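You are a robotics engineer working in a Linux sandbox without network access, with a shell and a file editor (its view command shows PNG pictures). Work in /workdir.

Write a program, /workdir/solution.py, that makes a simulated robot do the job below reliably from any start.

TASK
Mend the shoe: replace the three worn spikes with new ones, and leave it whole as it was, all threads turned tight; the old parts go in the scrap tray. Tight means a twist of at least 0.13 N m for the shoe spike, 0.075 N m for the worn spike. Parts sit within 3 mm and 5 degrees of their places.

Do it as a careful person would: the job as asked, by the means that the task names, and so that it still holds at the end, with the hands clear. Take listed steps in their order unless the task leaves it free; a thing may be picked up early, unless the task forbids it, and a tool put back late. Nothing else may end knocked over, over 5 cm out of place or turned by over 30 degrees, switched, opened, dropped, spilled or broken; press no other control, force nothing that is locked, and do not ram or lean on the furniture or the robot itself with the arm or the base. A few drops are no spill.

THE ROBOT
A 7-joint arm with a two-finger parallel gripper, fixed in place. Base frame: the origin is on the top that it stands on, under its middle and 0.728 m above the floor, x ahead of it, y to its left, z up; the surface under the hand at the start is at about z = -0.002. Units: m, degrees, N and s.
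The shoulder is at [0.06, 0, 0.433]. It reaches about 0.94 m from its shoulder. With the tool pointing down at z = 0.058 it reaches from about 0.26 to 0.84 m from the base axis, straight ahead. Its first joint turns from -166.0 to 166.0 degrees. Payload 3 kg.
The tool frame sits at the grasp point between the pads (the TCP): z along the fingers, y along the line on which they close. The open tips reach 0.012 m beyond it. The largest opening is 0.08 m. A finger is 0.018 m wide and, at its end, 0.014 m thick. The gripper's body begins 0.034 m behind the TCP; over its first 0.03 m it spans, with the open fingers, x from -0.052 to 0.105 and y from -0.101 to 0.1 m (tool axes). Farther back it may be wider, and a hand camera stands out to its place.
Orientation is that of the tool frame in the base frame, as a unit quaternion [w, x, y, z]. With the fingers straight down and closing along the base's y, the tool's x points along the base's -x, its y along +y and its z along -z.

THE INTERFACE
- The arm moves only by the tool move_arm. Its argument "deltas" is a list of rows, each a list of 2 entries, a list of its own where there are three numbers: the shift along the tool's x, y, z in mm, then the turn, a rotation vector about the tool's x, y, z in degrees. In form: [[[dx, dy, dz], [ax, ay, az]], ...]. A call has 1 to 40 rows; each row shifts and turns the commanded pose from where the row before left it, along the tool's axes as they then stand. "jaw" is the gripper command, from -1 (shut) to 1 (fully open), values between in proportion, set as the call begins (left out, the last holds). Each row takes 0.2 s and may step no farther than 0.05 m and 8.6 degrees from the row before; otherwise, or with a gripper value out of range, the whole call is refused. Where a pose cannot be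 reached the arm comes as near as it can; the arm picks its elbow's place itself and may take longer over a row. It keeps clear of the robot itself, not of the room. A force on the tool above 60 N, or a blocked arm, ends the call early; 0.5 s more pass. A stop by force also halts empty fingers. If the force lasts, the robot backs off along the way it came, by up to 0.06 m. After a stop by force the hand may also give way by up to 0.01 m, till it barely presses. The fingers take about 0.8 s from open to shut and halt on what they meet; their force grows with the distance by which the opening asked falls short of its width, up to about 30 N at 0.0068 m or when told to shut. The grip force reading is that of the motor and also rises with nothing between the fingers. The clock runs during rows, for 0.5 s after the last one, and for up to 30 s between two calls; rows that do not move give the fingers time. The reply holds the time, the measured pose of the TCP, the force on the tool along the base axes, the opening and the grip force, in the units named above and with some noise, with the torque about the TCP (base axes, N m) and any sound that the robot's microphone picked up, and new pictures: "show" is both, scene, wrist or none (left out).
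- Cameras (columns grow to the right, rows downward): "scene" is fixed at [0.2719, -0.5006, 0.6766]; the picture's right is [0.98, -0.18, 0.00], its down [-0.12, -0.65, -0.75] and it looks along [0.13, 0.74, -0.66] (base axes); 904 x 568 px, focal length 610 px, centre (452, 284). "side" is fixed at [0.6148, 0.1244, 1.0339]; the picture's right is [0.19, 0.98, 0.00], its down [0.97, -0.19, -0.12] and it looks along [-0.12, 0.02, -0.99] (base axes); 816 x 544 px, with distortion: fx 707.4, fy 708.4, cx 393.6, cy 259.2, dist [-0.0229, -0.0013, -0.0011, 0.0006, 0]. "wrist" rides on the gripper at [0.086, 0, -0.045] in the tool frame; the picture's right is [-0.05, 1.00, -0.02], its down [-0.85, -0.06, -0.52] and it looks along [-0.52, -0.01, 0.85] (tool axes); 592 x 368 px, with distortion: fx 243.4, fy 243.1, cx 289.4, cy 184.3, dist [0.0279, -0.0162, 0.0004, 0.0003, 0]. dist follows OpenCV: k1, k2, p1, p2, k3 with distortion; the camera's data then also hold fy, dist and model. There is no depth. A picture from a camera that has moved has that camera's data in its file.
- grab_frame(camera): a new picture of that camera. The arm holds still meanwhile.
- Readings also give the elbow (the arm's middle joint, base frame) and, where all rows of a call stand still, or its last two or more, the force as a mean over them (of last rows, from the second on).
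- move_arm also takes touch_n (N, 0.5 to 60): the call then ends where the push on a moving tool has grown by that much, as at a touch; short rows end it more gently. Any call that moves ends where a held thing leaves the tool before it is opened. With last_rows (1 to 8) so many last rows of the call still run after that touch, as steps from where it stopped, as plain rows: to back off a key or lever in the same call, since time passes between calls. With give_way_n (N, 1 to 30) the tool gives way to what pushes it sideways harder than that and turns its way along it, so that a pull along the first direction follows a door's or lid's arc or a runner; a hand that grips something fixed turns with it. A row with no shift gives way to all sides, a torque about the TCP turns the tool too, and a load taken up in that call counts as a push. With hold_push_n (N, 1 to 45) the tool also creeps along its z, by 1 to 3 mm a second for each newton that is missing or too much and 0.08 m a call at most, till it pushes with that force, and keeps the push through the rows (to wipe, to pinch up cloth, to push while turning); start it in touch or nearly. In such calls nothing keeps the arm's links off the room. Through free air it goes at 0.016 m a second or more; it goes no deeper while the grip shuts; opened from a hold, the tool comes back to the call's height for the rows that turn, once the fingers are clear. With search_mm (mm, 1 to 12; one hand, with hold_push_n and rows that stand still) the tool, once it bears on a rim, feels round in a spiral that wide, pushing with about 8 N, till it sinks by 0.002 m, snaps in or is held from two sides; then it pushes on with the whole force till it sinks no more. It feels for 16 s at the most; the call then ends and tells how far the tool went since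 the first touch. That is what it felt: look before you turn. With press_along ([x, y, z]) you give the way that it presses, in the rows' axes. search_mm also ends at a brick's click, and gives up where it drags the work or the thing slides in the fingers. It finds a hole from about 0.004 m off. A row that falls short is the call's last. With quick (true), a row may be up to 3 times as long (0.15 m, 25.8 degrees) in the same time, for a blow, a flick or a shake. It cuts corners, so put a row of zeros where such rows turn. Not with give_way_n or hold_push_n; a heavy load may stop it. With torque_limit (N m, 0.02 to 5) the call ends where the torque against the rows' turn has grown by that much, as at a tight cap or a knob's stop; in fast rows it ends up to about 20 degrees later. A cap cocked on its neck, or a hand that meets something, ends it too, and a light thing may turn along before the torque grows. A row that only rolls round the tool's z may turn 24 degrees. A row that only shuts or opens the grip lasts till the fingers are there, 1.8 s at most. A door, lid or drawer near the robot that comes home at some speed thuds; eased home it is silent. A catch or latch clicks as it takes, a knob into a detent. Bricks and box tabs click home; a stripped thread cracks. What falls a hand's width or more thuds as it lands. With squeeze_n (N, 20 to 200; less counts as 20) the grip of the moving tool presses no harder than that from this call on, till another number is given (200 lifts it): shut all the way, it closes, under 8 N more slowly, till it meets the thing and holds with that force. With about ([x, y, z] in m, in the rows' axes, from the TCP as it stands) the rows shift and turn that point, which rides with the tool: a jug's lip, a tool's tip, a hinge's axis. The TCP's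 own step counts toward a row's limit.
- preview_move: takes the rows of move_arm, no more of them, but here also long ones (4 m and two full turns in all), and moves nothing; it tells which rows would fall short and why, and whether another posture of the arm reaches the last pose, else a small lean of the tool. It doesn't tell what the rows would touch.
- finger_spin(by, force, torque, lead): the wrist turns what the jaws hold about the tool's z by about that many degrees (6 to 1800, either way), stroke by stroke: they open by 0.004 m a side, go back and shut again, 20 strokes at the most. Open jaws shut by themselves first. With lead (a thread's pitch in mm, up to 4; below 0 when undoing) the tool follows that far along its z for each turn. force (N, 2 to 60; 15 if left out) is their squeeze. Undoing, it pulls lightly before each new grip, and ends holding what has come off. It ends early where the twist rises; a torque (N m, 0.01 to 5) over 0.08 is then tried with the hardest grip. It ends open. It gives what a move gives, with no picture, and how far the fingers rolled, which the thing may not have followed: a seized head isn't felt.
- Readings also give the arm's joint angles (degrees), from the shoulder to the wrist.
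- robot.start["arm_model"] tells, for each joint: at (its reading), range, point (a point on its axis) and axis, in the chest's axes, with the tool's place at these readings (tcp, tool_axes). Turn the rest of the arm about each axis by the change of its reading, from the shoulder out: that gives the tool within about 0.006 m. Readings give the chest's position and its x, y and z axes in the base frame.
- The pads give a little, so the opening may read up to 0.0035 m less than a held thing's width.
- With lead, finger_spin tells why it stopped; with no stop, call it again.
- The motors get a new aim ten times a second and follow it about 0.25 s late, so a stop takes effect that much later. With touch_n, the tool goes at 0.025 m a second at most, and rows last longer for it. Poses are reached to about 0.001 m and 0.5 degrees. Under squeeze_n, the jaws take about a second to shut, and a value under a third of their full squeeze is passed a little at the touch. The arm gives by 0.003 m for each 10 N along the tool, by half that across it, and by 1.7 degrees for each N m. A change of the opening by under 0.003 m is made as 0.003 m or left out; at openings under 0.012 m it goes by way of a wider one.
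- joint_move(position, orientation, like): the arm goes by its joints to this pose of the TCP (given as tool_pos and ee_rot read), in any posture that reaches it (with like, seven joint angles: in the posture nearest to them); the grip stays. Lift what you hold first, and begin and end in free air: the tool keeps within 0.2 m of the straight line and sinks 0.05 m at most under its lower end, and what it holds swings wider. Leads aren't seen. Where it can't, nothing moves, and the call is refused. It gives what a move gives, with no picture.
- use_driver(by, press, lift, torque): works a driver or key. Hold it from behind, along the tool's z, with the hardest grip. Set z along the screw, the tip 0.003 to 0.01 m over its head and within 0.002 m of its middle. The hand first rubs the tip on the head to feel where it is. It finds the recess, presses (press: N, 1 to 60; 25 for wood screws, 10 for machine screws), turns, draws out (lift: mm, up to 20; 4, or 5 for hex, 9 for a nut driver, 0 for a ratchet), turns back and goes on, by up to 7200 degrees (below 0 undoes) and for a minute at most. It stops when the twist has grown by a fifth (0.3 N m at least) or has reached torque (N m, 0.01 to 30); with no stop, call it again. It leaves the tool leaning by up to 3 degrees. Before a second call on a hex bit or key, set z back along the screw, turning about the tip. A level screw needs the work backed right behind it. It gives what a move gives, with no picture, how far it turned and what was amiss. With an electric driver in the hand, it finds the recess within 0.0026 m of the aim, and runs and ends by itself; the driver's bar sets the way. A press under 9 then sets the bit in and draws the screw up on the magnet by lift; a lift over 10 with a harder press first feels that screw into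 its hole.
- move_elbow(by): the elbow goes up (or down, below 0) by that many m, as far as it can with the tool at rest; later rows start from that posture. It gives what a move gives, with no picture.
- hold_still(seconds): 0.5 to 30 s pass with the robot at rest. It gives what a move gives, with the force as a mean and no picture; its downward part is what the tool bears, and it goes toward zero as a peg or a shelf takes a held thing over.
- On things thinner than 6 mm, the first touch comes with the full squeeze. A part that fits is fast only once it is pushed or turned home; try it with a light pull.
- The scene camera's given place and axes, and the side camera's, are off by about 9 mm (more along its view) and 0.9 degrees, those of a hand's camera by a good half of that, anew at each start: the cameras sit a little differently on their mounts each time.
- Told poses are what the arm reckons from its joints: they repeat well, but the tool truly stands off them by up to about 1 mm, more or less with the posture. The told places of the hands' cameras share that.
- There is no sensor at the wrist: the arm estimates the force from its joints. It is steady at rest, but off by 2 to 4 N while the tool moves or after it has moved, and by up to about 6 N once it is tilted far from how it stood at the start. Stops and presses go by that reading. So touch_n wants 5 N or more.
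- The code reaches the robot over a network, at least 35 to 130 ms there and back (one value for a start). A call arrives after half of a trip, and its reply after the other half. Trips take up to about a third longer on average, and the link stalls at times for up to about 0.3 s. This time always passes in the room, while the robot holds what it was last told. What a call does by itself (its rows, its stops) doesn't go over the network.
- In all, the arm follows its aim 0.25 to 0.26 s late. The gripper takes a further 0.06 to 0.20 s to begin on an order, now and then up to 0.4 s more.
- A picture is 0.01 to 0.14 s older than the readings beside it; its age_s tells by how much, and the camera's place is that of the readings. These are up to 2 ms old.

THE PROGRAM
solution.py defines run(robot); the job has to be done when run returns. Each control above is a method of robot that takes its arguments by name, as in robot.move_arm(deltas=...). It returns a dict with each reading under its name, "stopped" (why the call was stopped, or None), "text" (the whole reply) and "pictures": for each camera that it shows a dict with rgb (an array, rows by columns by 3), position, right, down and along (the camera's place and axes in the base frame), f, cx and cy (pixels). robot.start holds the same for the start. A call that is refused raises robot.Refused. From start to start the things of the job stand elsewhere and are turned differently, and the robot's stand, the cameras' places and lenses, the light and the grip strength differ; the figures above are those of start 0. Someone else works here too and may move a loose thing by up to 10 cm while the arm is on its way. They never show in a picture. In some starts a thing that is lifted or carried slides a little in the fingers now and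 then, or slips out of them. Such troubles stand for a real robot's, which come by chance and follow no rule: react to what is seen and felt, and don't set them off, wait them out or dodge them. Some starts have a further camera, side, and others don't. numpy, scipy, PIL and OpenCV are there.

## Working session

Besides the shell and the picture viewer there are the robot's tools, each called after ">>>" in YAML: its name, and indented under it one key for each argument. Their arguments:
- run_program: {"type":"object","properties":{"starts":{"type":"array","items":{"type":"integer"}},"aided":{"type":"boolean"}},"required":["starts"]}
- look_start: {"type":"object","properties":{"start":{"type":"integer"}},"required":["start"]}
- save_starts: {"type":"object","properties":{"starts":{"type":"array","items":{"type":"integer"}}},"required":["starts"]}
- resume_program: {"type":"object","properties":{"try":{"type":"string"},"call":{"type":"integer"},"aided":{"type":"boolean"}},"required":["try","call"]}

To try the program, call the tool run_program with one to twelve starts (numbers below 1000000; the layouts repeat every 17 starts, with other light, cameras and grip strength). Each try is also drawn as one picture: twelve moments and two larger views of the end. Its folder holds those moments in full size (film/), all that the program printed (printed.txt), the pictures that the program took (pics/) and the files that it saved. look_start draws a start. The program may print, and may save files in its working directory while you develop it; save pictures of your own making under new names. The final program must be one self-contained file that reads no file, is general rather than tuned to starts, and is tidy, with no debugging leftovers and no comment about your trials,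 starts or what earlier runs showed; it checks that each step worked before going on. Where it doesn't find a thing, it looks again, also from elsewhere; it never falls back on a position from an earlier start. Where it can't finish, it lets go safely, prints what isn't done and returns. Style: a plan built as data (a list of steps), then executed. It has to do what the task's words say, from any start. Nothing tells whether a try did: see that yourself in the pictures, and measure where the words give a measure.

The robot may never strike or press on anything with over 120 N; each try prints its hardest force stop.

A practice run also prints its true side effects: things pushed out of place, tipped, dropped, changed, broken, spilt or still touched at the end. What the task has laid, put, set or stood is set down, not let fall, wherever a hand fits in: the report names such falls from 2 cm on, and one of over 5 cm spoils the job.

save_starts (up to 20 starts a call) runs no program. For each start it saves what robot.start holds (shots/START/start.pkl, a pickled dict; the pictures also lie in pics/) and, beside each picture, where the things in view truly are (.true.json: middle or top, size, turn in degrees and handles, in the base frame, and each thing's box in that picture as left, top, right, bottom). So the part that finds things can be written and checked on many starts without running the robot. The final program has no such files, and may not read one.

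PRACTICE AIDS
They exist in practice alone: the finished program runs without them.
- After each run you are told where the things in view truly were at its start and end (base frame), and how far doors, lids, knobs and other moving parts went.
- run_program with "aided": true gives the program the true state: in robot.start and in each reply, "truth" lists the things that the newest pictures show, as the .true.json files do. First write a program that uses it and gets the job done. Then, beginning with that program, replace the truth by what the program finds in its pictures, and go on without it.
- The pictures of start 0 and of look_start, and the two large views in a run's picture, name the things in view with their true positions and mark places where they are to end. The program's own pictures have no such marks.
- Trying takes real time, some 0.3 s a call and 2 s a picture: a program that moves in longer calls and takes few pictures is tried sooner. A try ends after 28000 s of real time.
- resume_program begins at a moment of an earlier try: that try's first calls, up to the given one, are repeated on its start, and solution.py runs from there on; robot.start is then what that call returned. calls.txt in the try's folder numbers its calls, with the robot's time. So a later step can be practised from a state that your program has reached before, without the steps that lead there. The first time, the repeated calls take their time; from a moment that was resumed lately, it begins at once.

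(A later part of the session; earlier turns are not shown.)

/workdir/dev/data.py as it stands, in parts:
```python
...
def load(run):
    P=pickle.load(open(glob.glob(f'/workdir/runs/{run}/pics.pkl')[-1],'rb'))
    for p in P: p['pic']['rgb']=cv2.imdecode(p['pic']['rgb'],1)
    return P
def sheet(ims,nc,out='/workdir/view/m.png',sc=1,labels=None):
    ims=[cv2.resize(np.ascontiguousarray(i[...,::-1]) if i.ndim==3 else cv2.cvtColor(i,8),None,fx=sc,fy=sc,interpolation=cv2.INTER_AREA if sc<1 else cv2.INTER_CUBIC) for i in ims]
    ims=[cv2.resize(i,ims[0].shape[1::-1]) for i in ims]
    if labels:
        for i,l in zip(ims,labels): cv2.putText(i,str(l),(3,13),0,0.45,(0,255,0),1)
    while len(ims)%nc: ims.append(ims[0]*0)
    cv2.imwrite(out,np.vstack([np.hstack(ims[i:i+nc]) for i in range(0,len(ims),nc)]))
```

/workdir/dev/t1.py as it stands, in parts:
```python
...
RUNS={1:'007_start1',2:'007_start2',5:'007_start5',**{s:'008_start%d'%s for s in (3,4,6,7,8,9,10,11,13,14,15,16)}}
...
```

```bash
cd /workdir && ls && ls dev runs && cat dev/lib1.py
```

```text
dev
pics
runs
shots
solution.py
start0
view
dev:
collect.py
data.py
lib0.py
lib1.py
mont.py
mounts.pkl
p0_head.py
p1_vis.py
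sheet.py
t1.py
t2.py
t3.py
tr.py

runs:
002_start0
003_start0
004_start0
005_start0
006_start0
007_start1
007_start2
007_start5
008_start10
008_start11
008_start13
008_start14
008_start15
008_start16
008_start3
008_start4
008_start6
008_start7
008_start8
008_start9
import numpy as np, pickle, cv2
from scipy.spatial.transform import Rotation as Rot
SH=np.array([0.06,0,0.433]); UP=np.array([0,0,1.]); STILL=[[0,0,0],[0,0,0]]
def axes(yaw,lean=0):
    return Rot.from_euler('ZY',[yaw,180+lean],degrees=True).as_matrix()
def az(p): return np.degrees(np.arctan2(p[1]-SH[1],p[0]-SH[0]))
def unit(a): return np.array([np.cos(np.radians(a)),np.sin(np.radians(a)),0])
def polar(p,yaw,lean):
    return np.array([np.hypot(*(p-SH)[:2]),az(p),p[2],(yaw-az(p)+135)%360-135,lean])
def unpolar(q):
    p=SH+q[0]*unit(q[1]); p[2]=q[2]
    return p,axes(q[1]+q[3],q[4])
class Arm:
    def __init__(s,robot):
        s.r=robot; s.last=robot.start; s.pics=[]
        pic=robot.start['pictures']['wrist']
        s.cp=s.R.T@(pic['position']-s.p); ca=s.R.T@pic['along']; s.nadir=np.degrees(np.arctan2(-ca[0],ca[2]))
    @property
    def p(s): return np.array(s.last['tool_pos'])
    @property
    def R(s): return Rot.from_quat(np.roll(s.last['ee_rot'],-1)).as_matrix()
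    @property
    def yaw(s): return np.degrees(np.arctan2(-s.R[0,1],s.R[1,1]))
    @property
    def lean(s): return np.degrees(np.arctan2(s.R[2,0],-s.R[2,2]))
    def call(s,name,**k):
        r=s.last=getattr(s.r,name)(**k)
        ex=[l for l in r['text'].split('\n') if not l.startswith(('chest','elbow','joint','force:','clock','tool_pos','ee_rot','mean f','wrist_t','finger_gap','grip_f','strokes'))]
        if ex: print('  ',r['clock'],name,{a:b for a,b in k.items() if a!='deltas'},r['tool_pos'],r['finger_gap'],ex)
        return r
    def rows(s,way,step=0.035):
        p0,R0=s.p,s.R; q0=polar(p0,s.yaw,s.lean); out=[]
        for w in way:
            q1=polar(*w); d=q1-q0
            L=np.linalg.norm([d[0],np.radians(d[1])*max(q0[0],q1[0]),d[2]])
            n=int(max(1,np.ceil(L/step),np.ceil(np.hypot(d[1]+d[3],d[4])/7.5)))
            for i in range(n):
                p,R=unpolar(q0+d*(i+1)/n)
                out.append([(R0.T@(p-p0)*1000).tolist(),Rot.from_matrix(R0.T@R).as_rotvec(degrees=True).tolist()])
                p0,R0=p,R
            q0=q1
        return out
    def can(s,*way):
        rows=s.rows(way)
        k=int(np.ceil(len(rows)/40)); out=[]
        for i in range(0,len(rows),k):
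            p=np.zeros(3);R=Rot.identity()
            for t,r in rows[i:i+k]:
                p=p+R.apply(t); R=R*Rot.from_rotvec(r,degrees=True)
            out.append([p.tolist(),R.as_rotvec(degrees=True).tolist()])
        r=s.r.preview_move(deltas=out)
        if 'would fall short' in r: print('   preview',np.round(polar(*way[-1]),2),r['text'][-150:]); return False
        return True
    def go(s,*way,step=0.035,**k):
        rows=s.rows(way,step)
        while rows:
            r=s.call('move_arm',deltas=rows[:40],**k); rows=rows[40:]
            if r['stopped']: break
        return r
    def exact(s,w):
        e=[]
        for i in range(3):
            s.go(w); e.append(((s.p-w[0])*1000).round(1).tolist())
            if np.linalg.norm(s.p-w[0])<0.0004: break
        print('   exact',e)
    def jaw(s,gap): return s.call('move_arm',deltas=[STILL],jaw=gap/0.04-1)
    def snap(s,tag,cam='wrist',**k):
        r=s.r.grab_frame(camera=cam)
        p=dict(r['pictures'][cam]); p['rgb']=cv2.imencode('.png',p['rgb'])[1]
        s.pics.append(dict(tag=tag,cam=cam,pic=p,truth=r.get('truth'),last={k:v for k,v in s.last.items() if k not in('pictures','truth')},**k))
        return r
    def view(s,c,yaw,lean): return (c-axes(yaw,lean)@s.cp,yaw,lean)
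```

```bash
cd /workdir && cat dev/collect.py | sed -n 1,400p
```

```text
import numpy as np, pickle, cv2
from scipy.spatial.transform import Rotation as Rot
SH=np.array([0.06,0,0.433]); UP=np.array([0,0,1.]); STILL=[[0,0,0],[0,0,0]]
def axes(yaw,lean=0):
    return Rot.from_euler('ZY',[yaw,180+lean],degrees=True).as_matrix()
def az(p): return np.degrees(np.arctan2(p[1]-SH[1],p[0]-SH[0]))
def unit(a): return np.array([np.cos(np.radians(a)),np.sin(np.radians(a)),0])
def polar(p,yaw,lean):
    return np.array([np.hypot(*(p-SH)[:2]),az(p),p[2],(yaw-az(p)+135)%360-135,lean])
def unpolar(q):
    p=SH+q[0]*unit(q[1]); p[2]=q[2]
    return p,axes(q[1]+q[3],q[4])
class Arm:
    def __init__(s,robot):
        s.r=robot; s.last=robot.start; s.pics=[]
        pic=robot.start['pictures']['wrist']
        s.cp=s.R.T@(pic['position']-s.p); ca=s.R.T@pic['along']; s.nadir=np.degrees(np.arctan2(-ca[0],ca[2]))
    @property
    def p(s): return np.array(s.last['tool_pos'])
    @property
    def R(s): return Rot.from_quat(np.roll(s.last['ee_rot'],-1)).as_matrix()
    @property
    def yaw(s): return np.degrees(np.arctan2(-s.R[0,1],s.R[1,1]))
    @property
    def lean(s): return np.degrees(np.arctan2(s.R[2,0],-s.R[2,2]))
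    def call(s,name,**k):
        r=s.last=getattr(s.r,name)(**k)
        ex=[l for l in r['text'].split('\n') if not l.startswith(('chest','elbow','joint','force:','clock','tool_pos','ee_rot','mean f','wrist_t','finger_gap','grip_f','strokes'))]
        if ex: print('  ',r['clock'],name,{a:b for a,b in k.items() if a!='deltas'},r['tool_pos'],r['finger_gap'],ex)
        return r
    def rows(s,way,step=0.035):
        p0,R0=s.p,s.R; q0=polar(p0,s.yaw,s.lean); out=[]
        for w in way:
            q1=polar(*w); d=q1-q0
            L=np.linalg.norm([d[0],np.radians(d[1])*max(q0[0],q1[0]),d[2]])
            n=int(max(1,np.ceil(L/step),np.ceil(np.hypot(d[1]+d[3],d[4])/7.5)))
            for i in range(n):
                p,R=unpolar(q0+d*(i+1)/n)
                out.append([(R0.T@(p-p0)*1000).tolist(),Rot.from_matrix(R0.T@R).as_rotvec(degrees=True).tolist()])
                p0,R0=p,R
            q0=q1
        return out
    def can(s,*way):
        rows=s.rows(way)
        k=int(np.ceil(len(rows)/40)); out=[]
        for i in range(0,len(rows),k):
            p=np.zeros(3);R=Rot.identity()
            for t,r in rows[i:i+k]:
                p=p+R.apply(t); R=R*Rot.from_rotvec(r,degrees=True)
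            out.append([p.tolist(),R.as_rotvec(degrees=True).tolist()])
        r=s.r.preview_move(deltas=out)
        if 'would fall short' in r: print('   preview',np.round(polar(*way[-1]),2),r['text'][-150:]); return False
        return True
    def go(s,*way,step=0.035,**k):
        rows=s.rows(way,step)
        while rows:
            r=s.call('move_arm',deltas=rows[:40],**k); rows=rows[40:]
            if r['stopped']: break
        return r
    def exact(s,w):
        e=[]
        for i in range(3):
            s.go(w); e.append(((s.p-w[0])*1000).round(1).tolist())
            if np.linalg.norm(s.p-w[0])<0.0004: break
        print('   exact',e)
    def jaw(s,gap): return s.call('move_arm',deltas=[STILL],jaw=gap/0.04-1)
    def snap(s,tag,cam='wrist',**k):
        r=s.r.grab_frame(camera=cam)
        p=dict(r['pictures'][cam]); p['rgb']=cv2.imencode('.png',p['rgb'])[1]
        s.pics.append(dict(tag=tag,cam=cam,pic=p,truth=r.get('truth'),last={k:v for k,v in s.last.items() if k not in('pictures','truth')},**k))
        return r
    def view(s,c,yaw,lean): return (c-axes(yaw,lean)@s.cp,yaw,lean)
def run(robot):
    a=Arm(robot)
    try: job(a,robot)
    finally:
        pickle.dump(a.pics,open('pics.pkl','wb')); print(' '*1600)
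def job(a,robot):
    def things(name,r=None): return [t for t in (r or a.last)['truth'] if t['name']==name]
    def near(name,c,r=None): return min(things(name,r),key=lambda t:np.linalg.norm(np.array(t['centre'])-c),default=dict(centre=c,yaw=None,tilt=None))
    def held(name,tag):
        r=a.snap('held',what=tag)
        for cam in ('scene','side',None):
            t=near(name,a.p,r)
            if cam is None or (t['tilt'] is not None and np.linalg.norm(t['centre']-a.p)<0.03): break
            r=robot.grab_frame(camera=cam)
        print('HELD',tag,a.last['clock'],(a.R.T@(t['centre']-a.p)*1000).round(),'tilt',t['tilt'],'gap',a.last['finger_gap'],a.last['grip_force'])
        return t
    on=[t for t in robot.start['truth'] if t['name'] in('shoe spike','worn spike') and t['centre'][2]>0.06]
    S=np.mean([t['centre'] for t in on],0); D=on[0]['size'][0]; top=on[0]['foot_top_z'][1]
    gz=top-0.33*D+0.012
    A=az(S)
    a.go((np.r_[a.p[:2],0.42],a.yaw,0))
    a.go((np.r_[S[:2],0.42],A,0))
    for rho in np.linspace(-105,185,8):
        w=a.view(np.r_[S[:2],0.5]-0.15*unit(A+rho),A+rho,a.nadir-12)
        if a.can(w):
            a.go(w,w); a.snap('survey'); print(rho,a.last['joint angles'])
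    a.go((np.r_[S[:2],0.42],A+90,0))
    T={(t['name'],tuple(t.get('centre',t.get('top')))):t for p in a.pics for t in p['truth']}
    print('THINGS',[(k,t['size']) for k,t in T.items() if not(k[0] in('shoe spike','worn spike') and k[1][2]>0.06)])
    tall=[t for t in T.values() if 'foot_top_z' in t and t['foot_top_z'][1]>0.17]
    def free(p,m=0.17): return all(np.linalg.norm((p-t['centre'])[:2])>m for t in tall)
    for rho,lean in ((180,0),(90,10),(0,0),(-90,10)):
        w=a.view(np.r_[S[:2],top+0.19]-0.09*unit(A+rho),A+rho,lean)
        if a.can(w): a.go(w,w); a.snap('calib')
    loose=[np.array(k[1]) for k in T if k[0]=='shoe spike' and k[1][2]<0.06]
    def travel(w,z=None):
        z=z or (0.36 if any(np.linalg.norm((S-t['centre'])[:2])<0.4 for t in tall) else 0.22)
        z=max(z,w[0][2])
        return (np.r_[a.p[:2],max(z,a.p[2])],a.yaw,a.lean),(np.r_[w[0][:2],z],w[1],w[2]),w
    for i,c in enumerate(loose[:3]):
        for rho in ((-60,20,100,180) if i%2==0 else (180,100,20,-60)):
            w=a.view(np.r_[c[:2],0.30]-0.06*unit(az(c)+rho),az(c)+rho,a.nadir-12)
            if free(w[0],0.2) and a.can(*travel(w)): a.go(*travel(w),w); a.snap('local',idx=i,target=c)
    seats=[]
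    for n,t in enumerate([t for t in on if t['name']=='worn spike']):
        s=np.r_[t['centre'][:2],gz]; y0=az(s)-15
        if not free(s): continue
        a.go(*travel((s+0.04*UP,y0,0)),jaw=(D+0.008)/0.04-1)
        a.exact((s+0.03*UP,y0,0)); a.snap('hover',target=s)
        a.go((s,y0,0),touch_n=8)
        for i in range(6):
            r=a.call('finger_spin',by=-120,lead=-3,force=30)
            if r['stopped'] and 'come off' in r['stopped']: break
            a.go((s+0.001*(i+1)*UP,y0,0))
        held('worn spike','off')
        a.go((a.p+0.04*UP,a.yaw,0)); held('worn spike','lifted')
        seats.append(s)
        r=a.snap('scene','scene')
        tr=things('spike scrap',r) or [t for t in T.values() if t['name']=='spike scrap']
        tp=np.array(tr[0]['top']); print('TRAY',tp)
        ya=np.degrees(np.arctan2(*(S-tp)[1::-1]))
        if (ya-az(tp)+135)%360-135>195 or (ya-az(tp)+135)%360-135<-105: ya+=180
        tp=tp+unit(ya)*0.028*(n-1)
        a.go(*travel((tp+0.06*UP,ya,0))); held('worn spike','tray')
        if a.last['finger_gap']>0.01:
            a.go((tp+0.03*UP,ya,0),touch_n=8); a.go((tp+0.014*UP,ya,0),touch_n=6,step=0.002)
        a.jaw(D+0.008)
        a.go((tp+0.08*UP,ya,0)); a.snap('tray')
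    for s,c in zip(seats,loose):
        d=min(np.linalg.norm((c-t['centre'])[:2]) for t in on)
        if d<0.1 or np.linalg.norm(c[:2])>0.8 or not free(c): continue
        q=min(on,key=lambda t:np.linalg.norm((c-t['centre'])[:2]))['centre']
        ya=np.degrees(np.arctan2(*(q-c)[1::-1]))
        if d>0.2: ya=az(c)+(0 if np.linalg.norm(c[:2])>0.36 else 180)
        if not a.can(*travel((c+0.0115*UP,ya,0))): continue
        a.go(*travel((c+0.08*UP,ya,0)),jaw=0.1); r=a.snap('pick1',target=c)
        c2=np.array(near('shoe spike',c,r)['centre'])
        if np.linalg.norm(c2-c)>0.002:
            c2=np.array(near('shoe spike',c,a.snap('scene','scene'))['centre']); print('MOVED',c,c2)
        c=c2
        if c[2]>0.05: continue
        g=c+(gz-S[2])*UP
        a.exact((g+0.03*UP,ya,0)); a.snap('pick2',target=c)
        a.go((g,ya,0),touch_n=8); a.jaw(0); held('shoe spike','gripped')
        a.go((a.p+0.05*UP,ya,0)); held('shoe spike','lifted')
        y0=az(s)+105
        a.go(*travel((s+0.03*UP,y0,0))); held('shoe spike','over')
        if a.last['finger_gap']<0.01: a.snap('scene','scene'); continue
        a.exact((s+0.012*UP,y0,0))
        a.go((s-0.002*UP,y0,0),touch_n=6,step=0.001); held('shoe spike','touch')
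        for i in range(6):
            r=a.call('finger_spin',by=120,lead=3,force=30,torque=0.22)
            t=near('shoe spike',s); print('   spike',t['centre'],t['yaw'],t['tilt'])
            if r['stopped']: break
            a.go((s+0.001*max(0,2-i)*UP,y0,0))
        a.go((a.p+0.04*UP,a.yaw,0)); a.snap('done',target=s)
    a.go((np.r_[a.p[:2],0.36],a.yaw,0),jaw=1)
```

```bash
cd /workdir && cat dev/p0_head.py dev/p1_vis.py dev/data.py dev/tr.py dev/t1.py dev/t2.py dev/t3.py
```

```text
"""Mend the shoe: unscrew the worn spikes, lay them in the scrap tray and screw new ones in."""
from collections import namedtuple
from dataclasses import dataclass
from itertools import combinations

import cv2
import numpy as np
from scipy.optimize import least_squares
from scipy.spatial import cKDTree
from scipy.spatial.transform import Rotation

UP = np.array([0.0, 0.0, 1.0])


def heading(degrees):
    return np.array([np.cos(np.radians(degrees)), np.sin(np.radians(degrees)), 0.0])


def bearing(vector):
    return np.degrees(np.arctan2(vector[1], vector[0]))


def at_height(point, z):
    return np.array([point[0], point[1], z])


def apart(a, b):
    """Distance as seen from above."""
    return np.linalg.norm((np.asarray(a) - b)[..., :2], axis=-1)


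def angle_between(a, b):
    return np.degrees(np.arccos(np.clip(np.dot(a, b), -1, 1)))
from p0_head import *
USUAL_RADIUS = 0.0115
USUAL_SOLE_HEIGHT = 0.14
MOUNT_SPREAD = np.array([0.004, 0.004, 0.006, 0.008, 0.008, 0.008])

class View:
    """An undistorted picture with the place and axes (right, down, along) of its camera."""

    def __init__(self, picture, mount=np.zeros(6)):
        self.f = picture["f"]
        self.lens = np.array([[self.f, 0, picture["cx"]], [0, picture.get("fy", self.f), picture["cy"]], [0, 0, 1]])
        self.rgb = np.asarray(picture["rgb"], np.float32)
        if "dist" in picture:
            self.rgb = cv2.undistort(self.rgb, self.lens, np.asarray(picture["dist"], float))
        self.size = self.rgb.shape[1::-1]
        self.told_place = np.asarray(picture["position"], float)
        self.told_turn = Rotation.from_matrix(np.column_stack([picture[k] for k in ("right", "down", "along")]))
        self.correct(mount)

    def correct(self, mount):
        """Apply the error of the camera's mount: a shift and a turn in its own axes."""
        self.place = self.told_place + self.told_turn.apply(mount[:3])
        self.axes = (self.told_turn * Rotation.from_rotvec(mount[3:])).as_matrix()

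    def depth(self, points):
        return (points - self.place) @ self.axes[:, 2]

    def pixel(self, points):
        seen = (points - self.place) @ self.axes @ self.lens.T
        return seen[..., :2] / np.maximum(seen[..., 2:], 1e-4)

    def ray(self, pixels):
        pixels = np.asarray(pixels, float)
        rays = np.concatenate([pixels, np.ones_like(pixels[..., :1])], -1) @ np.linalg.inv(self.lens).T @ self.axes.T
        return rays / np.linalg.norm(rays, axis=-1, keepdims=True)

    def on_level(self, pixels, z):
        rays = self.ray(pixels)
        return self.place + rays * ((z - self.place[2]) / np.minimum(rays[..., 2], -1e-3))[..., None]

    def shows(self, point, margin=0):
        u, v = self.pixel(point)
        return margin <= u < self.size[0] - margin and margin <= v < self.size[1] - margin

    def from_level(self, z):
        """The homography that takes (x, y) on a level plane to pixels."""
        return self.lens @ self.axes.T @ np.column_stack([[1, 0, 0], [0, 1, 0], z * UP - self.place])


def warmth(rgb):
    """High on orange and tan, near zero on grey, below zero on blue."""
    return (rgb[..., 0] - rgb[..., 2]) / (rgb[..., 0] + rgb[..., 2] + 25)


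def orangeness(rgb):
    red, green, blue = np.moveaxis(rgb, -1, 0)
    return (red - 0.8 * green - 0.2 * blue) / (red + green + 130)


Blob = namedtuple("Blob", "pixel radius inside around")


def blobs(view, measure, levels, z, radius):
    """Patches of a spike's size, were they at height z, that stand out from their surroundings by the measure."""
    image = cv2.GaussianBlur(measure(view.rgb), (0, 0), 0.7)
    found = []
    for level in levels:
        outlines, _ = cv2.findContours((image > level).astype(np.uint8), cv2.RETR_LIST, cv2.CHAIN_APPROX_NONE)
        for outline in outlines:
            area = -cv2.contourArea(outline, oriented=True)
            if area < 12:
                continue
            middle, reach = cv2.minEnclosingCircle(outline)
            size = np.sqrt(area / np.pi) + 0.5
            expected = view.f * radius / view.depth(view.on_level(middle, z))
            if not 0.6 < size / expected < 1.45 or size < 0.68 * reach:
                continue
            ring = [np.add(middle, (1.15 * reach + 2) * heading(a)[:2]) for a in range(0, 360, 15)]
            if np.min(ring) < -2 or np.any(np.max(ring, 0) > np.add(view.size, 1)):
                continue
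            inside = np.median(sample(view.rgb, middle + 0.7 * (outline[:, 0] - middle)), 0)
            around = np.median(sample(view.rgb, ring), 0)
            miss = abs(level - (measure(inside) + measure(around)) / 2)
            found.append((miss, Blob(outline[:, 0].mean(0), size, inside, around)))
    kept = []
    for _, blob in sorted(found, key=lambda entry: entry[0]):
        if all(np.linalg.norm(blob.pixel - other.pixel) > other.radius for other in kept):
            kept.append(blob)
    return kept


def sample(image, pixels):
    pixels = np.asarray(pixels, np.float32)[None]
    return cv2.remap(image, pixels, None, cv2.INTER_LINEAR, borderMode=cv2.BORDER_REPLICATE)[0]


def sole_blobs(view, z=USUAL_SOLE_HEIGHT, radius=USUAL_RADIUS):
    """Spikes of either colour against the grey sole."""
    return [b for b in blobs(view, warmth, np.arange(0.0, 0.45, 0.05), z, radius)
            if warmth(b.around) < 0.14 and warmth(b.inside) > max(0.12, warmth(b.around) + 0.17)]


def orange_blobs(view, z, radius=USUAL_RADIUS):
    return [b for b in blobs(view, orangeness, np.arange(0.08, 0.3, 0.015), z, radius)
            if orangeness(b.inside) > max(0.13, orangeness(b.around) + 0.035)]


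def button(view, blob):
    """The pixel of the colourless button in a spike's middle."""
    half = int(1.2 * blob.radius) + 2
    patch = cv2.getRectSubPix(view.rgb, (2 * half + 1,) * 2, tuple(blob.pixel))
    colour = cv2.resize(warmth(patch), None, fx=5, fy=5, interpolation=cv2.INTER_CUBIC)
    width = 2 * int(2.2 * blob.radius) + 1
    dip = cv2.morphologyEx(colour, cv2.MORPH_BLACKHAT, cv2.getStructuringElement(cv2.MORPH_ELLIPSE, (width, width)))
    offsets = (np.indices(dip.shape)[::-1].transpose(1, 2, 0) - 2) / 5 - half
    smooth = cv2.GaussianBlur(dip, (0, 0), 0.7 * blob.radius) * (np.linalg.norm(offsets, axis=2) < 0.45 * blob.radius)
    middle = offsets.reshape(-1, 2)[smooth.argmax()]
    for _ in range(3):
        near = np.linalg.norm(offsets - middle, axis=2) < 0.4 * blob.radius
        weight = np.clip(dip[near] / max(dip[near].max(), 1e-6) - 0.35, 1e-9, 0.4)
        middle = weight @ offsets[near] / weight.sum()
    return blob.pixel + middle


@dataclass(eq=False)
class Spot:
    """A point in the room with the blobs that show it: a list of (view, blob)."""
    place: np.ndarray
    sightings: list

    @property
    def orangeness(self):
        return np.median([orangeness(blob.inside) for _, blob in self.sightings])

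    @property
    def radius(self):
        return np.median([blob.radius * view.depth(self.place) / view.f for view, blob in self.sightings])


def crossing(origins, rays):
    """The point nearest to a bundle of rays; leading axes hold several bundles."""
    across = np.eye(3) - rays[..., :, None] * rays[..., None, :]
    return np.linalg.solve(across.sum(-3) + 1e-9 * np.eye(3), (across @ origins[..., None]).sum(-3))[..., 0]


def spots(sightings, heights, tolerance, least):
    """The points within a range of heights on which at least so many views agree."""
    numbers = np.unique([id(view) for view, _ in sightings], return_inverse=True)[1]
    pairs = [[i, j] for i, j in combinations(range(len(sightings)), 2) if numbers[i] != numbers[j]]
    if not pairs:
        return []
    origins = np.array([view.place for view, _ in sightings])
    rays = np.array([view.ray(blob.pixel) for view, blob in sightings])
    points = crossing(origins[pairs], rays[pairs])
    points = points[(points[:, 2] > heights[0]) & (points[:, 2] < heights[1])]
    misses = np.linalg.norm(np.cross(points[:, None] - origins, rays), axis=2) / tolerance
    votes = np.where(misses < 1, 1 - 0.5 * misses, 0)[:, None] * (numbers == np.unique(numbers)[:, None])
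    found = []
    while len(points):
        best = votes[votes.max(2).sum(1).argmax()]
        members = best.argmax(1)[best.max(1) > 0]
        if len(members) < least:
            break
        found.append(Spot(crossing(origins[members], rays[members]), [sightings[i] for i in members]))
        votes[:, :, members] = 0
    return found


def calibrate(marks):
    """Find the wrist camera's mount error from the buttons of spikes seen from many sides; returns it with the misfit."""
    seen = {}
    for number, mark in enumerate(marks):
        for view, blob in mark.sightings:
            if view.ray(blob.pixel)[2] < -0.7 and view.shows(mark.place, blob.radius):
                seen.setdefault(view, []).append([number, *button(view, blob)])
    seen = {view: np.array(rows) for view, rows in seen.items()}

    def misses(unknowns):
        mount, places = unknowns[:6], unknowns[6:].reshape(-1, 3)
        errors = [0.5 * mount / MOUNT_SPREAD]
        for view, rows in seen.items():
            view.correct(mount)
            off = (view.pixel(places[rows[:, 0].astype(int)]) - rows[:, 1:]).ravel()
            errors.append(off / (1 + off ** 2) ** 0.3)
        return np.concatenate(errors)

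    guess = np.concatenate([np.zeros(6)] + [mark.place for mark in marks])
    fit = least_squares(misses, guess, x_scale=0.001)
    for mark, place in zip(marks, fit.x[6:].reshape(-1, 3)):
        mark.place = place
    return fit.x[:6], np.median(np.abs(misses(fit.x)))
import pickle,cv2,glob,numpy as np
def load(run):
    P=pickle.load(open(glob.glob(f'/workdir/runs/{run}/pics.pkl')[-1],'rb'))
    for p in P: p['pic']['rgb']=cv2.imdecode(p['pic']['rgb'],1)
    return P
def sheet(ims,nc,out='/workdir/view/m.png',sc=1,labels=None):
    ims=[cv2.resize(np.ascontiguousarray(i[...,::-1]) if i.ndim==3 else cv2.cvtColor(i,8),None,fx=sc,fy=sc,interpolation=cv2.INTER_AREA if sc<1 else cv2.INTER_CUBIC) for i in ims]
    ims=[cv2.resize(i,ims[0].shape[1::-1]) for i in ims]
    if labels:
        for i,l in zip(ims,labels): cv2.putText(i,str(l),(3,13),0,0.45,(0,255,0),1)
    while len(ims)%nc: ims.append(ims[0]*0)
    cv2.imwrite(out,np.vstack([np.hstack(ims[i:i+nc]) for i in range(0,len(ims),nc)]))
import json,glob,numpy as np,sys
def truth(s):
    out={}
    for f in glob.glob(f'/workdir/shots/{s}/pics/*.true.json'):
        for t in json.load(open(f))['things']:
            p=t.get('centre',t.get('top'))
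            out[(t['name'],tuple(p))]=t
    return list(out.values())
if __name__=='__main__':
  for s in map(int,sys.argv[1:]):
    T=truth(s)
    sp=[t for t in T if t['name'] in('shoe spike','worn spike')]
    on=[t for t in sp if t['centre'][2]>min(u['centre'][2] for u in sp)+0.05]
    off=[t for t in sp if t not in on]
    c=np.mean([t['centre'] for t in on],0)
    print(s,'shoe',c.round(3),len(on),'yaw',set(t['yaw'] for t in on),'z',set(tuple(t['foot_top_z']) for t in on),set(tuple(t['size']) for t in sp),'tilt',set(t['tilt'] for t in on))
    print('   loose',[(t['centre'],t['tilt'],round(np.hypot(*t['centre'][:2]),2)) for t in off])
    print('   ',[(t['name'],t.get('centre',t.get('top')),t['size']) for t in T if t not in sp])
from p1_vis import *
from data import *
from tr import truth
import time
RUNS={1:'007_start1',2:'007_start2',5:'007_start5',**{s:'008_start%d'%s for s in (3,4,6,7,8,9,10,11,13,14,15,16)}}
if __name__=='__main__':
  for s,r in RUNS.items():
    T=[t for t in truth(s) if t['name'] in('shoe spike','worn spike')]
    C=np.array([t['centre'] for t in T]); 
    P=[p for p in load(r) if p['tag']=='survey']
    st=pickle.load(open(f'/workdir/shots/{s}/start.pkl','rb'))['pictures']
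    cnt=np.zeros(len(T),int); fp=[0,0]; oo=[];ww=[];con=[]; t0=time.time()
    for p in P:
        v=View(p['pic'])
        for k,B in enumerate((sole_blobs(v),orange_blobs(v,0.005))):
          for b in B:
            d=np.linalg.norm(v.pixel(C)-b.pixel,axis=1); i=d.argmin()
            if d[i]<14:
                if (C[i,2]<0.05)==k: cnt[i]+=1
                (oo if T[i]['name']=='shoe spike' else ww).append(orangeness(b.inside))
                if k and C[i,2]<0.05: con.append(orangeness(b.inside)-orangeness(b.around))
            else: fp[k]+=1
    fx=[]
    for c in('scene','side','wrist'):
        v=View(st[c]); B=sole_blobs(v); d=[np.linalg.norm(v.pixel(C)-b.pixel,axis=1).min() for b in B]
        fx.append((sum(int(x<30) for x in d),sum(int(x>=30) for x in d)))
    print(s,'sole',cnt[C[:,2]>0.05],'loose',cnt[C[:,2]<0.05],'fp',fp,'or %.2f-%.2f worn %.2f-%.2f con %.2f'%(min(oo),max(oo),min(ww),max(ww),min(con)),fx,{p.get('model') for p in st.values()},round(time.time()-t0,1))
from t1 import *
def cal(P,both=True):
    V=[View(p['pic']) for p in P if p['tag']=='survey']
    def f(V,tol):
        S=spots([(v,b) for v in V for b in sole_blobs(v)],(0.07,0.22),tol,4)
        z=np.median([s.place[2] for s in S])
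        L=spots([(v,b) for v in V for b in orange_blobs(v,0.005) if min(np.linalg.norm(v.pixel(s.place)-b.pixel) for s in S)>b.radius+2],(-0.03,0.04),tol*1.2,4)
        S.sort(key=lambda s:s.orangeness)
        m,e=calibrate(S[3:]+L)
        return S,L,m,e
    r1=f(V,0.016)
    if not both: return r1
    V=[View(p['pic'],r1[2]) for p in P if p['tag'] in('survey','calib')]
    return r1,f(V,0.005)
if __name__=='__main__':
  M={}
  for s,r in RUNS.items():
    T=[t for t in truth(s) if t['name'] in('shoe spike','worn spike')]
    C=np.array([t['centre'][:2]+[(t['centre'][2]+sum(t['foot_top_z']))/3] for t in T]); k=(C[:,2].max()-C[:,2].min())/0.1317
    for S,L,m,e in cal(load(r)):
        E=np.array([x.place-C[np.linalg.norm(C-x.place,axis=1).argmin()] for x in S[3:]+L])*1000
        print(s,len(S),len(L),(m*1000).round(1),'px %.2f'%e,'mean',E.mean(0).round(1),'sd',E.std(0).round(1),'r/k %.2f'%(np.median([x.radius for x in S[3:]])*1000/k))
    M[s]=(m,k,np.array([x.place for x in S]),np.array([x.place for x in L]))
  pickle.dump(M,open('mounts.pkl','wb'))
from t2 import *
for s in (1,8,6,14,11):
    T=[t for t in truth(s) if t['name'] in('shoe spike',)]
    C=np.array([t['centre'][:2]+[(t['centre'][2]+sum(t['foot_top_z']))/3+0.003] for t in T])
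    P=[p for p in load(RUNS[s]) if p['tag'] in('survey','calib','local')]
    obs=[]
    for p in P:
        v=View(p['pic']); o=[]
        for b in sole_blobs(v)+orange_blobs(v,0.005):
            d=np.linalg.norm(v.pixel(C)-b.pixel,axis=1)
            if d.min()<14 and orangeness(b.inside)>0.16 and v.ray(b.pixel)[2]<-0.75: o.append([d.argmin(),*button(v,b)])
        if o: obs.append((v,np.array(o),p['tag']))
    def res(x,full):
        out=[]
        for v,o,_ in obs:
            v.correct(x[:6]); u=v.pixel(C[o[:,0].astype(int)]+x[10:].reshape(-1,3)[o[:,0].astype(int)])
            if full:
                d=u-v.lens[:2,2]; u=u+d*(x[6]+x[9]*(d**2).sum(1,keepdims=True)/v.f**2)+x[7:9]*v.f
            out.append((u-o[:,1:]).ravel())
        return out+[x[10:]*1000]
    for full in (0,1):
        f=least_squares(lambda x:np.concatenate(res(x,full)),np.zeros(10+C.size),loss='soft_l1',x_scale=0.001)
        print(s,(f.x[:10]*1000).round(1),'med',np.median(abs(f.fun)).round(2),[round(float(np.median(abs(r))),1) for r in res(f.x,full)])
```

View /workdir/start0/pics/000_scene.png

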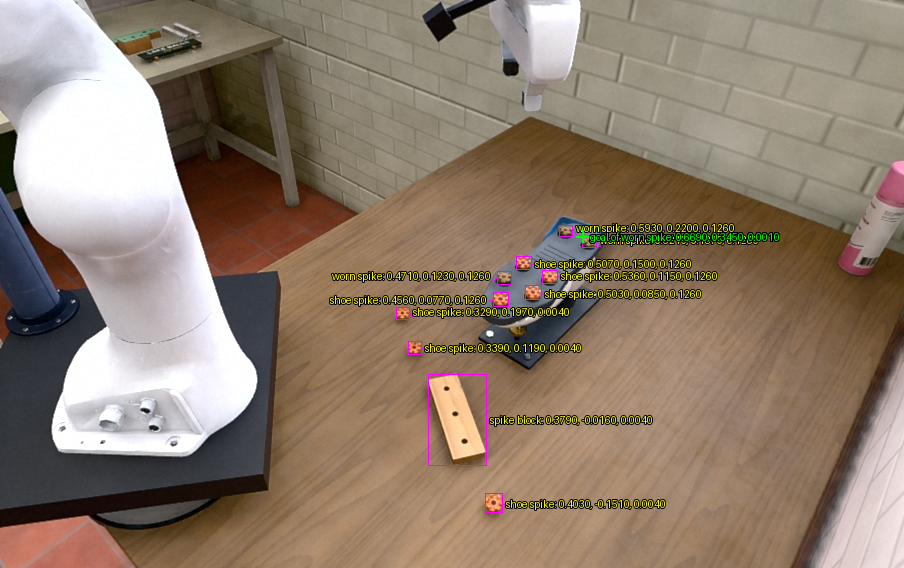

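```bash
cd /workdir/dev && python -c "
from t1 import *
P=[p for p in load(RUNS[1]) if p['tag'] in('survey','calib')]
for p in P: print(p['tag'],p['pic'].get('age_s'),p['last']['tool_pos'],p['last']['ee_rot'],p['last']['joint angles'])
print({k:v for k,v in P[0]['pic'].items() if k!='rgb'})
sheet([p['pic']['rgb'] for p in P[:9]],3)
st=pickle.load(open('/workdir/shots/1/start.pkl','rb'))
print(st['arm_model']); print(st.keys())
"; python t3.py
```

```text
survey 0.124 [0.64, -0.0472, 0.4074] [-0.161, 0.813, 0.487, 0.275] [-4.4, 4.0, -8.6, 121.9, 47.3, 53.4, 76.3]
survey 0.104 [0.5766, -0.0398, 0.407] [-0.257, 0.578, 0.75, 0.196] [-7.1, 7.3, -9.1, 114.0, 33.0, 82.2, 47.5]
survey 0.127 [0.523, -0.0779, 0.4073] [-0.309, 0.265, 0.909, 0.093] [-7.7, 10.5, -7.5, 107.3, 12.1, 98.5, 14.9]
survey 0.108 [0.5109, -0.1415, 0.4086] [-0.321, -0.086, 0.943, -0.033] [-6.6, 10.1, -4.9, 107.8, -12.9, 97.2, -19.7]
survey 0.121 [0.5445, -0.1962, 0.4073] [-0.289, -0.423, 0.847, -0.142] [-7.1, 6.6, -3.6, 115.2, -33.4, 79.1, -51.3]
survey 0.121 [0.6075, -0.2139, 0.4075] [0.213, 0.705, -0.631, 0.244] [-9.6, 3.8, -4.5, 122.7, -48.2, 49.6, -79.2]
survey 0.111 [0.6649, -0.1851, 0.4069] [0.116, 0.886, -0.333, 0.3] [-13.6, 5.9, -4.3, 125.4, -46.1, 19.4, -116.6]
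survey 0.119 [0.6872, -0.1228, 0.4076] [-0.009, 0.947, 0.018, 0.321] [-58.5, 9.5, 48.7, 128.6, 13.2, 8.9, -207.0]
calib 0.124 [0.5987, -0.1264, 0.3015] [0.002, 0.994, -0.113, -0.002] [-42.7, 12.4, 30.0, 125.1, -9.2, 44.7, -173.7]
calib 0.127 [0.5952, -0.1363, 0.287] [-0.064, -0.618, 0.781, -0.053] [-28.2, 12.7, 16.0, 125.7, -19.1, 43.6, -75.2]
calib 0.129 [0.5978, -0.1251, 0.302] [-0.001, 0.114, 0.993, -0.002] [-21.7, 10.6, 8.8, 125.6, -2.6, 44.0, 1.9]
calib 0.098 [0.6013, -0.1149, 0.2874] [-0.056, 0.78, 0.62, 0.066] [-15.6, 12.5, 1.6, 125.3, 14.0, 43.5, 78.8]
{'position': array([ 0.6587, -0.01  ,  0.4998]), 'right': array([ 0.921 , -0.3849, -0.06  ]), 'down': array([-0.3856, -0.9226,  0.0011]), 'along': array([-0.0558,  0.0222, -0.9982]), 'f': 237.8, 'cx': 294.6, 'cy': 190.2, 'fy': 238.2, 'dist': array([ 0.0298, -0.0112, -0.0003, -0.0013,  0.    ]), 'model': 'radial', 'age_s': 0.124}
{'at': [-8.54, -35.24, -10.57, 154.99, -7.03, 59.98, -13.72], 'range': [[-164.0, 164.0], [-99.0, 99.0], [-164.0, 164.0], [6.0, 174.0], [-164.0, 164.0], [-33.0, 179.0], [-209.0, 119.0]], 'point': [[0.06, 0.0, 0.0], [0.06, 0.0, 0.0], [-0.1203, 0.0271, 0.2581], [-0.057, 0.0023, 0.3049], [0.3034, -0.0958, 0.1837], [0.3034, -0.0958, 0.1837], [0.3889, -0.1166, 0.0767]], 'axis': [[0.0, 0.0, 1.0], [0.1484, 0.9889, 0.0], [-0.5706, 0.0856, 0.8168], [0.2941, 0.9499, 0.1059], [0.8412, -0.2047, -0.5004], [0.2364, 0.9717, -0.0001], [-0.0001, -0.0001, -1.0]], 'slides': [False, False, False, False, False, False, False], 'tcp': [0.3889, -0.1166, -0.0233], 'tool_axes': [[-1.0, -0.0009, 0.0001], [-0.0009, 1.0, -0.0001], [-0.0001, -0.0001, -1.0]]}
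dict_keys(['stopped', 'text', 'clock', 'tool_pos', 'ee_rot', 'force', 'wrist_torque', 'finger_gap', 'grip_force', 'joint angles', 'elbow', 'chest position', 'chest axes', 'pictures', 'arm_model'])
1 [  0.6  -3.9   2.4  -9.3  -1.1  -1.7  54.8 -45.4   4.9 -13.6] med 0.67 [1.1, 0.9, 0.7, 0.7, 0.8, 1.3, 1.6, 1.0, 0.7, 0.4, 0.4, 0.7, 0.4, 0.3, 0.2, 0.2, 0.1, 0.2, 0.2, 0.3, 0.5, 0.3, 0.4]
1 [  1.   -4.3   5.9  -7.8  -2.8  -1.2 -10.7  -0.7  -2.3  -4. ] med 0.61 [1.2, 0.9, 0.7, 0.6, 0.7, 1.1, 1.6, 1.1, 0.3, 0.4, 0.1, 0.7, 0.1, 0.2, 0.3, 0.1, 0.3, 0.3, 0.1, 0.4, 0.2, 0.3, 0.4]
8 [ -1.5  -0.7   5.6 -10.    0.9  -0.4  24.9  -8.4  45.8  27.8] med 0.63 [1.0, 1.0, 1.1, 1.1, 1.1, 1.0, 0.8, 1.0, 0.2, 0.2, 0.4, 0.5, 0.6, 0.3, 0.1, 0.4, 0.5, 0.2, 0.6, 0.4, 0.3, 0.5, 0.5]
8 [ -1.5  -0.6  10.8 -14.5  -0.3  -0.1 -22.8  -1.    5.6 -11.2] med 0.44 [1.0, 0.8, 1.0, 1.0, 1.0, 0.9, 0.3, 0.6, 0.2, 0.2, 0.2, 0.5, 0.6, 0.4, 0.2, 0.2, 0.5, 0.4, 0.2, 0.2, 0.3, 0.4, 0.3]
6 [ -4.6  -4.4   2.1  -4.    3.6   1.4  11.6   4.1 -56.8  35.8] med 0.99 [1.2, 0.9, 1.2, 1.5, 1.1, 1.0, 1.1, 1.1, 0.3, 0.5, 0.2, 0.6, 1.5, 0.6, 0.9, 0.9, 1.3, 0.6, 0.3, 0.7, 0.2, 1.9, 0.5, 0.9]
6 [ -4.1  -3.1   7.  -17.   -0.4   1.5 -18.8  -2.4  18.2  -8.5] med 0.91 [1.0, 1.1, 1.2, 1.2, 1.2, 1.1, 1.0, 0.8, 0.5, 0.6, 0.2, 0.5, 1.4, 0.6, 0.8, 0.8, 1.5, 0.7, 0.4, 0.5, 0.5, 1.9, 0.6, 0.6]
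14 [ 1.4 -2.8 -3.2 -3.8 -6.4  4.4 21.9 15.9 -1.6 52. ] med 0.51 [0.7, 1.1, 0.7, 1.5, 0.9, 0.6, 0.4, 0.6, 0.6, 0.5, 0.2, 0.5, 0.3, 0.3, 1.0, 0.5, 0.2, 0.5, 0.5, 0.4, 0.4, 0.5, 0.4, 0.3, 0.5]
14 [  1.8  -2.7   3.5  11.3  -6.7   3.9 -29.9   1.2 -13.7  -1.7] med 0.45 [0.5, 0.9, 0.8, 1.2, 0.8, 0.6, 0.2, 0.5, 0.6, 0.4, 0.3, 0.3, 0.4, 0.5, 0.4, 0.3, 0.3, 0.3, 0.2, 0.4, 0.1, 0.2, 0.3, 0.2, 0.3]
11 [ -2.6  -2.5   4.3   4.4  -3.6   1.4  -3.4  19.  -14.2  13.1] med 0.19 [0.3, 0.1, 0.1, 0.2, 0.1, 0.2, 0.3, 0.4, 0.3, 0.1, 0.0, 0.2, 0.3, 0.3, 0.5]
11 [ -2.7  -3.2   7.6   4.5  -6.8   2.2  -3.3  -3.9  -2.5 -18.6] med 0.18 [0.3, 0.1, 0.1, 0.2, 0.1, 0.3, 0.2, 0.3, 0.1, 0.1, 0.3, 0.3, 0.2, 0.1, 0.3]
```

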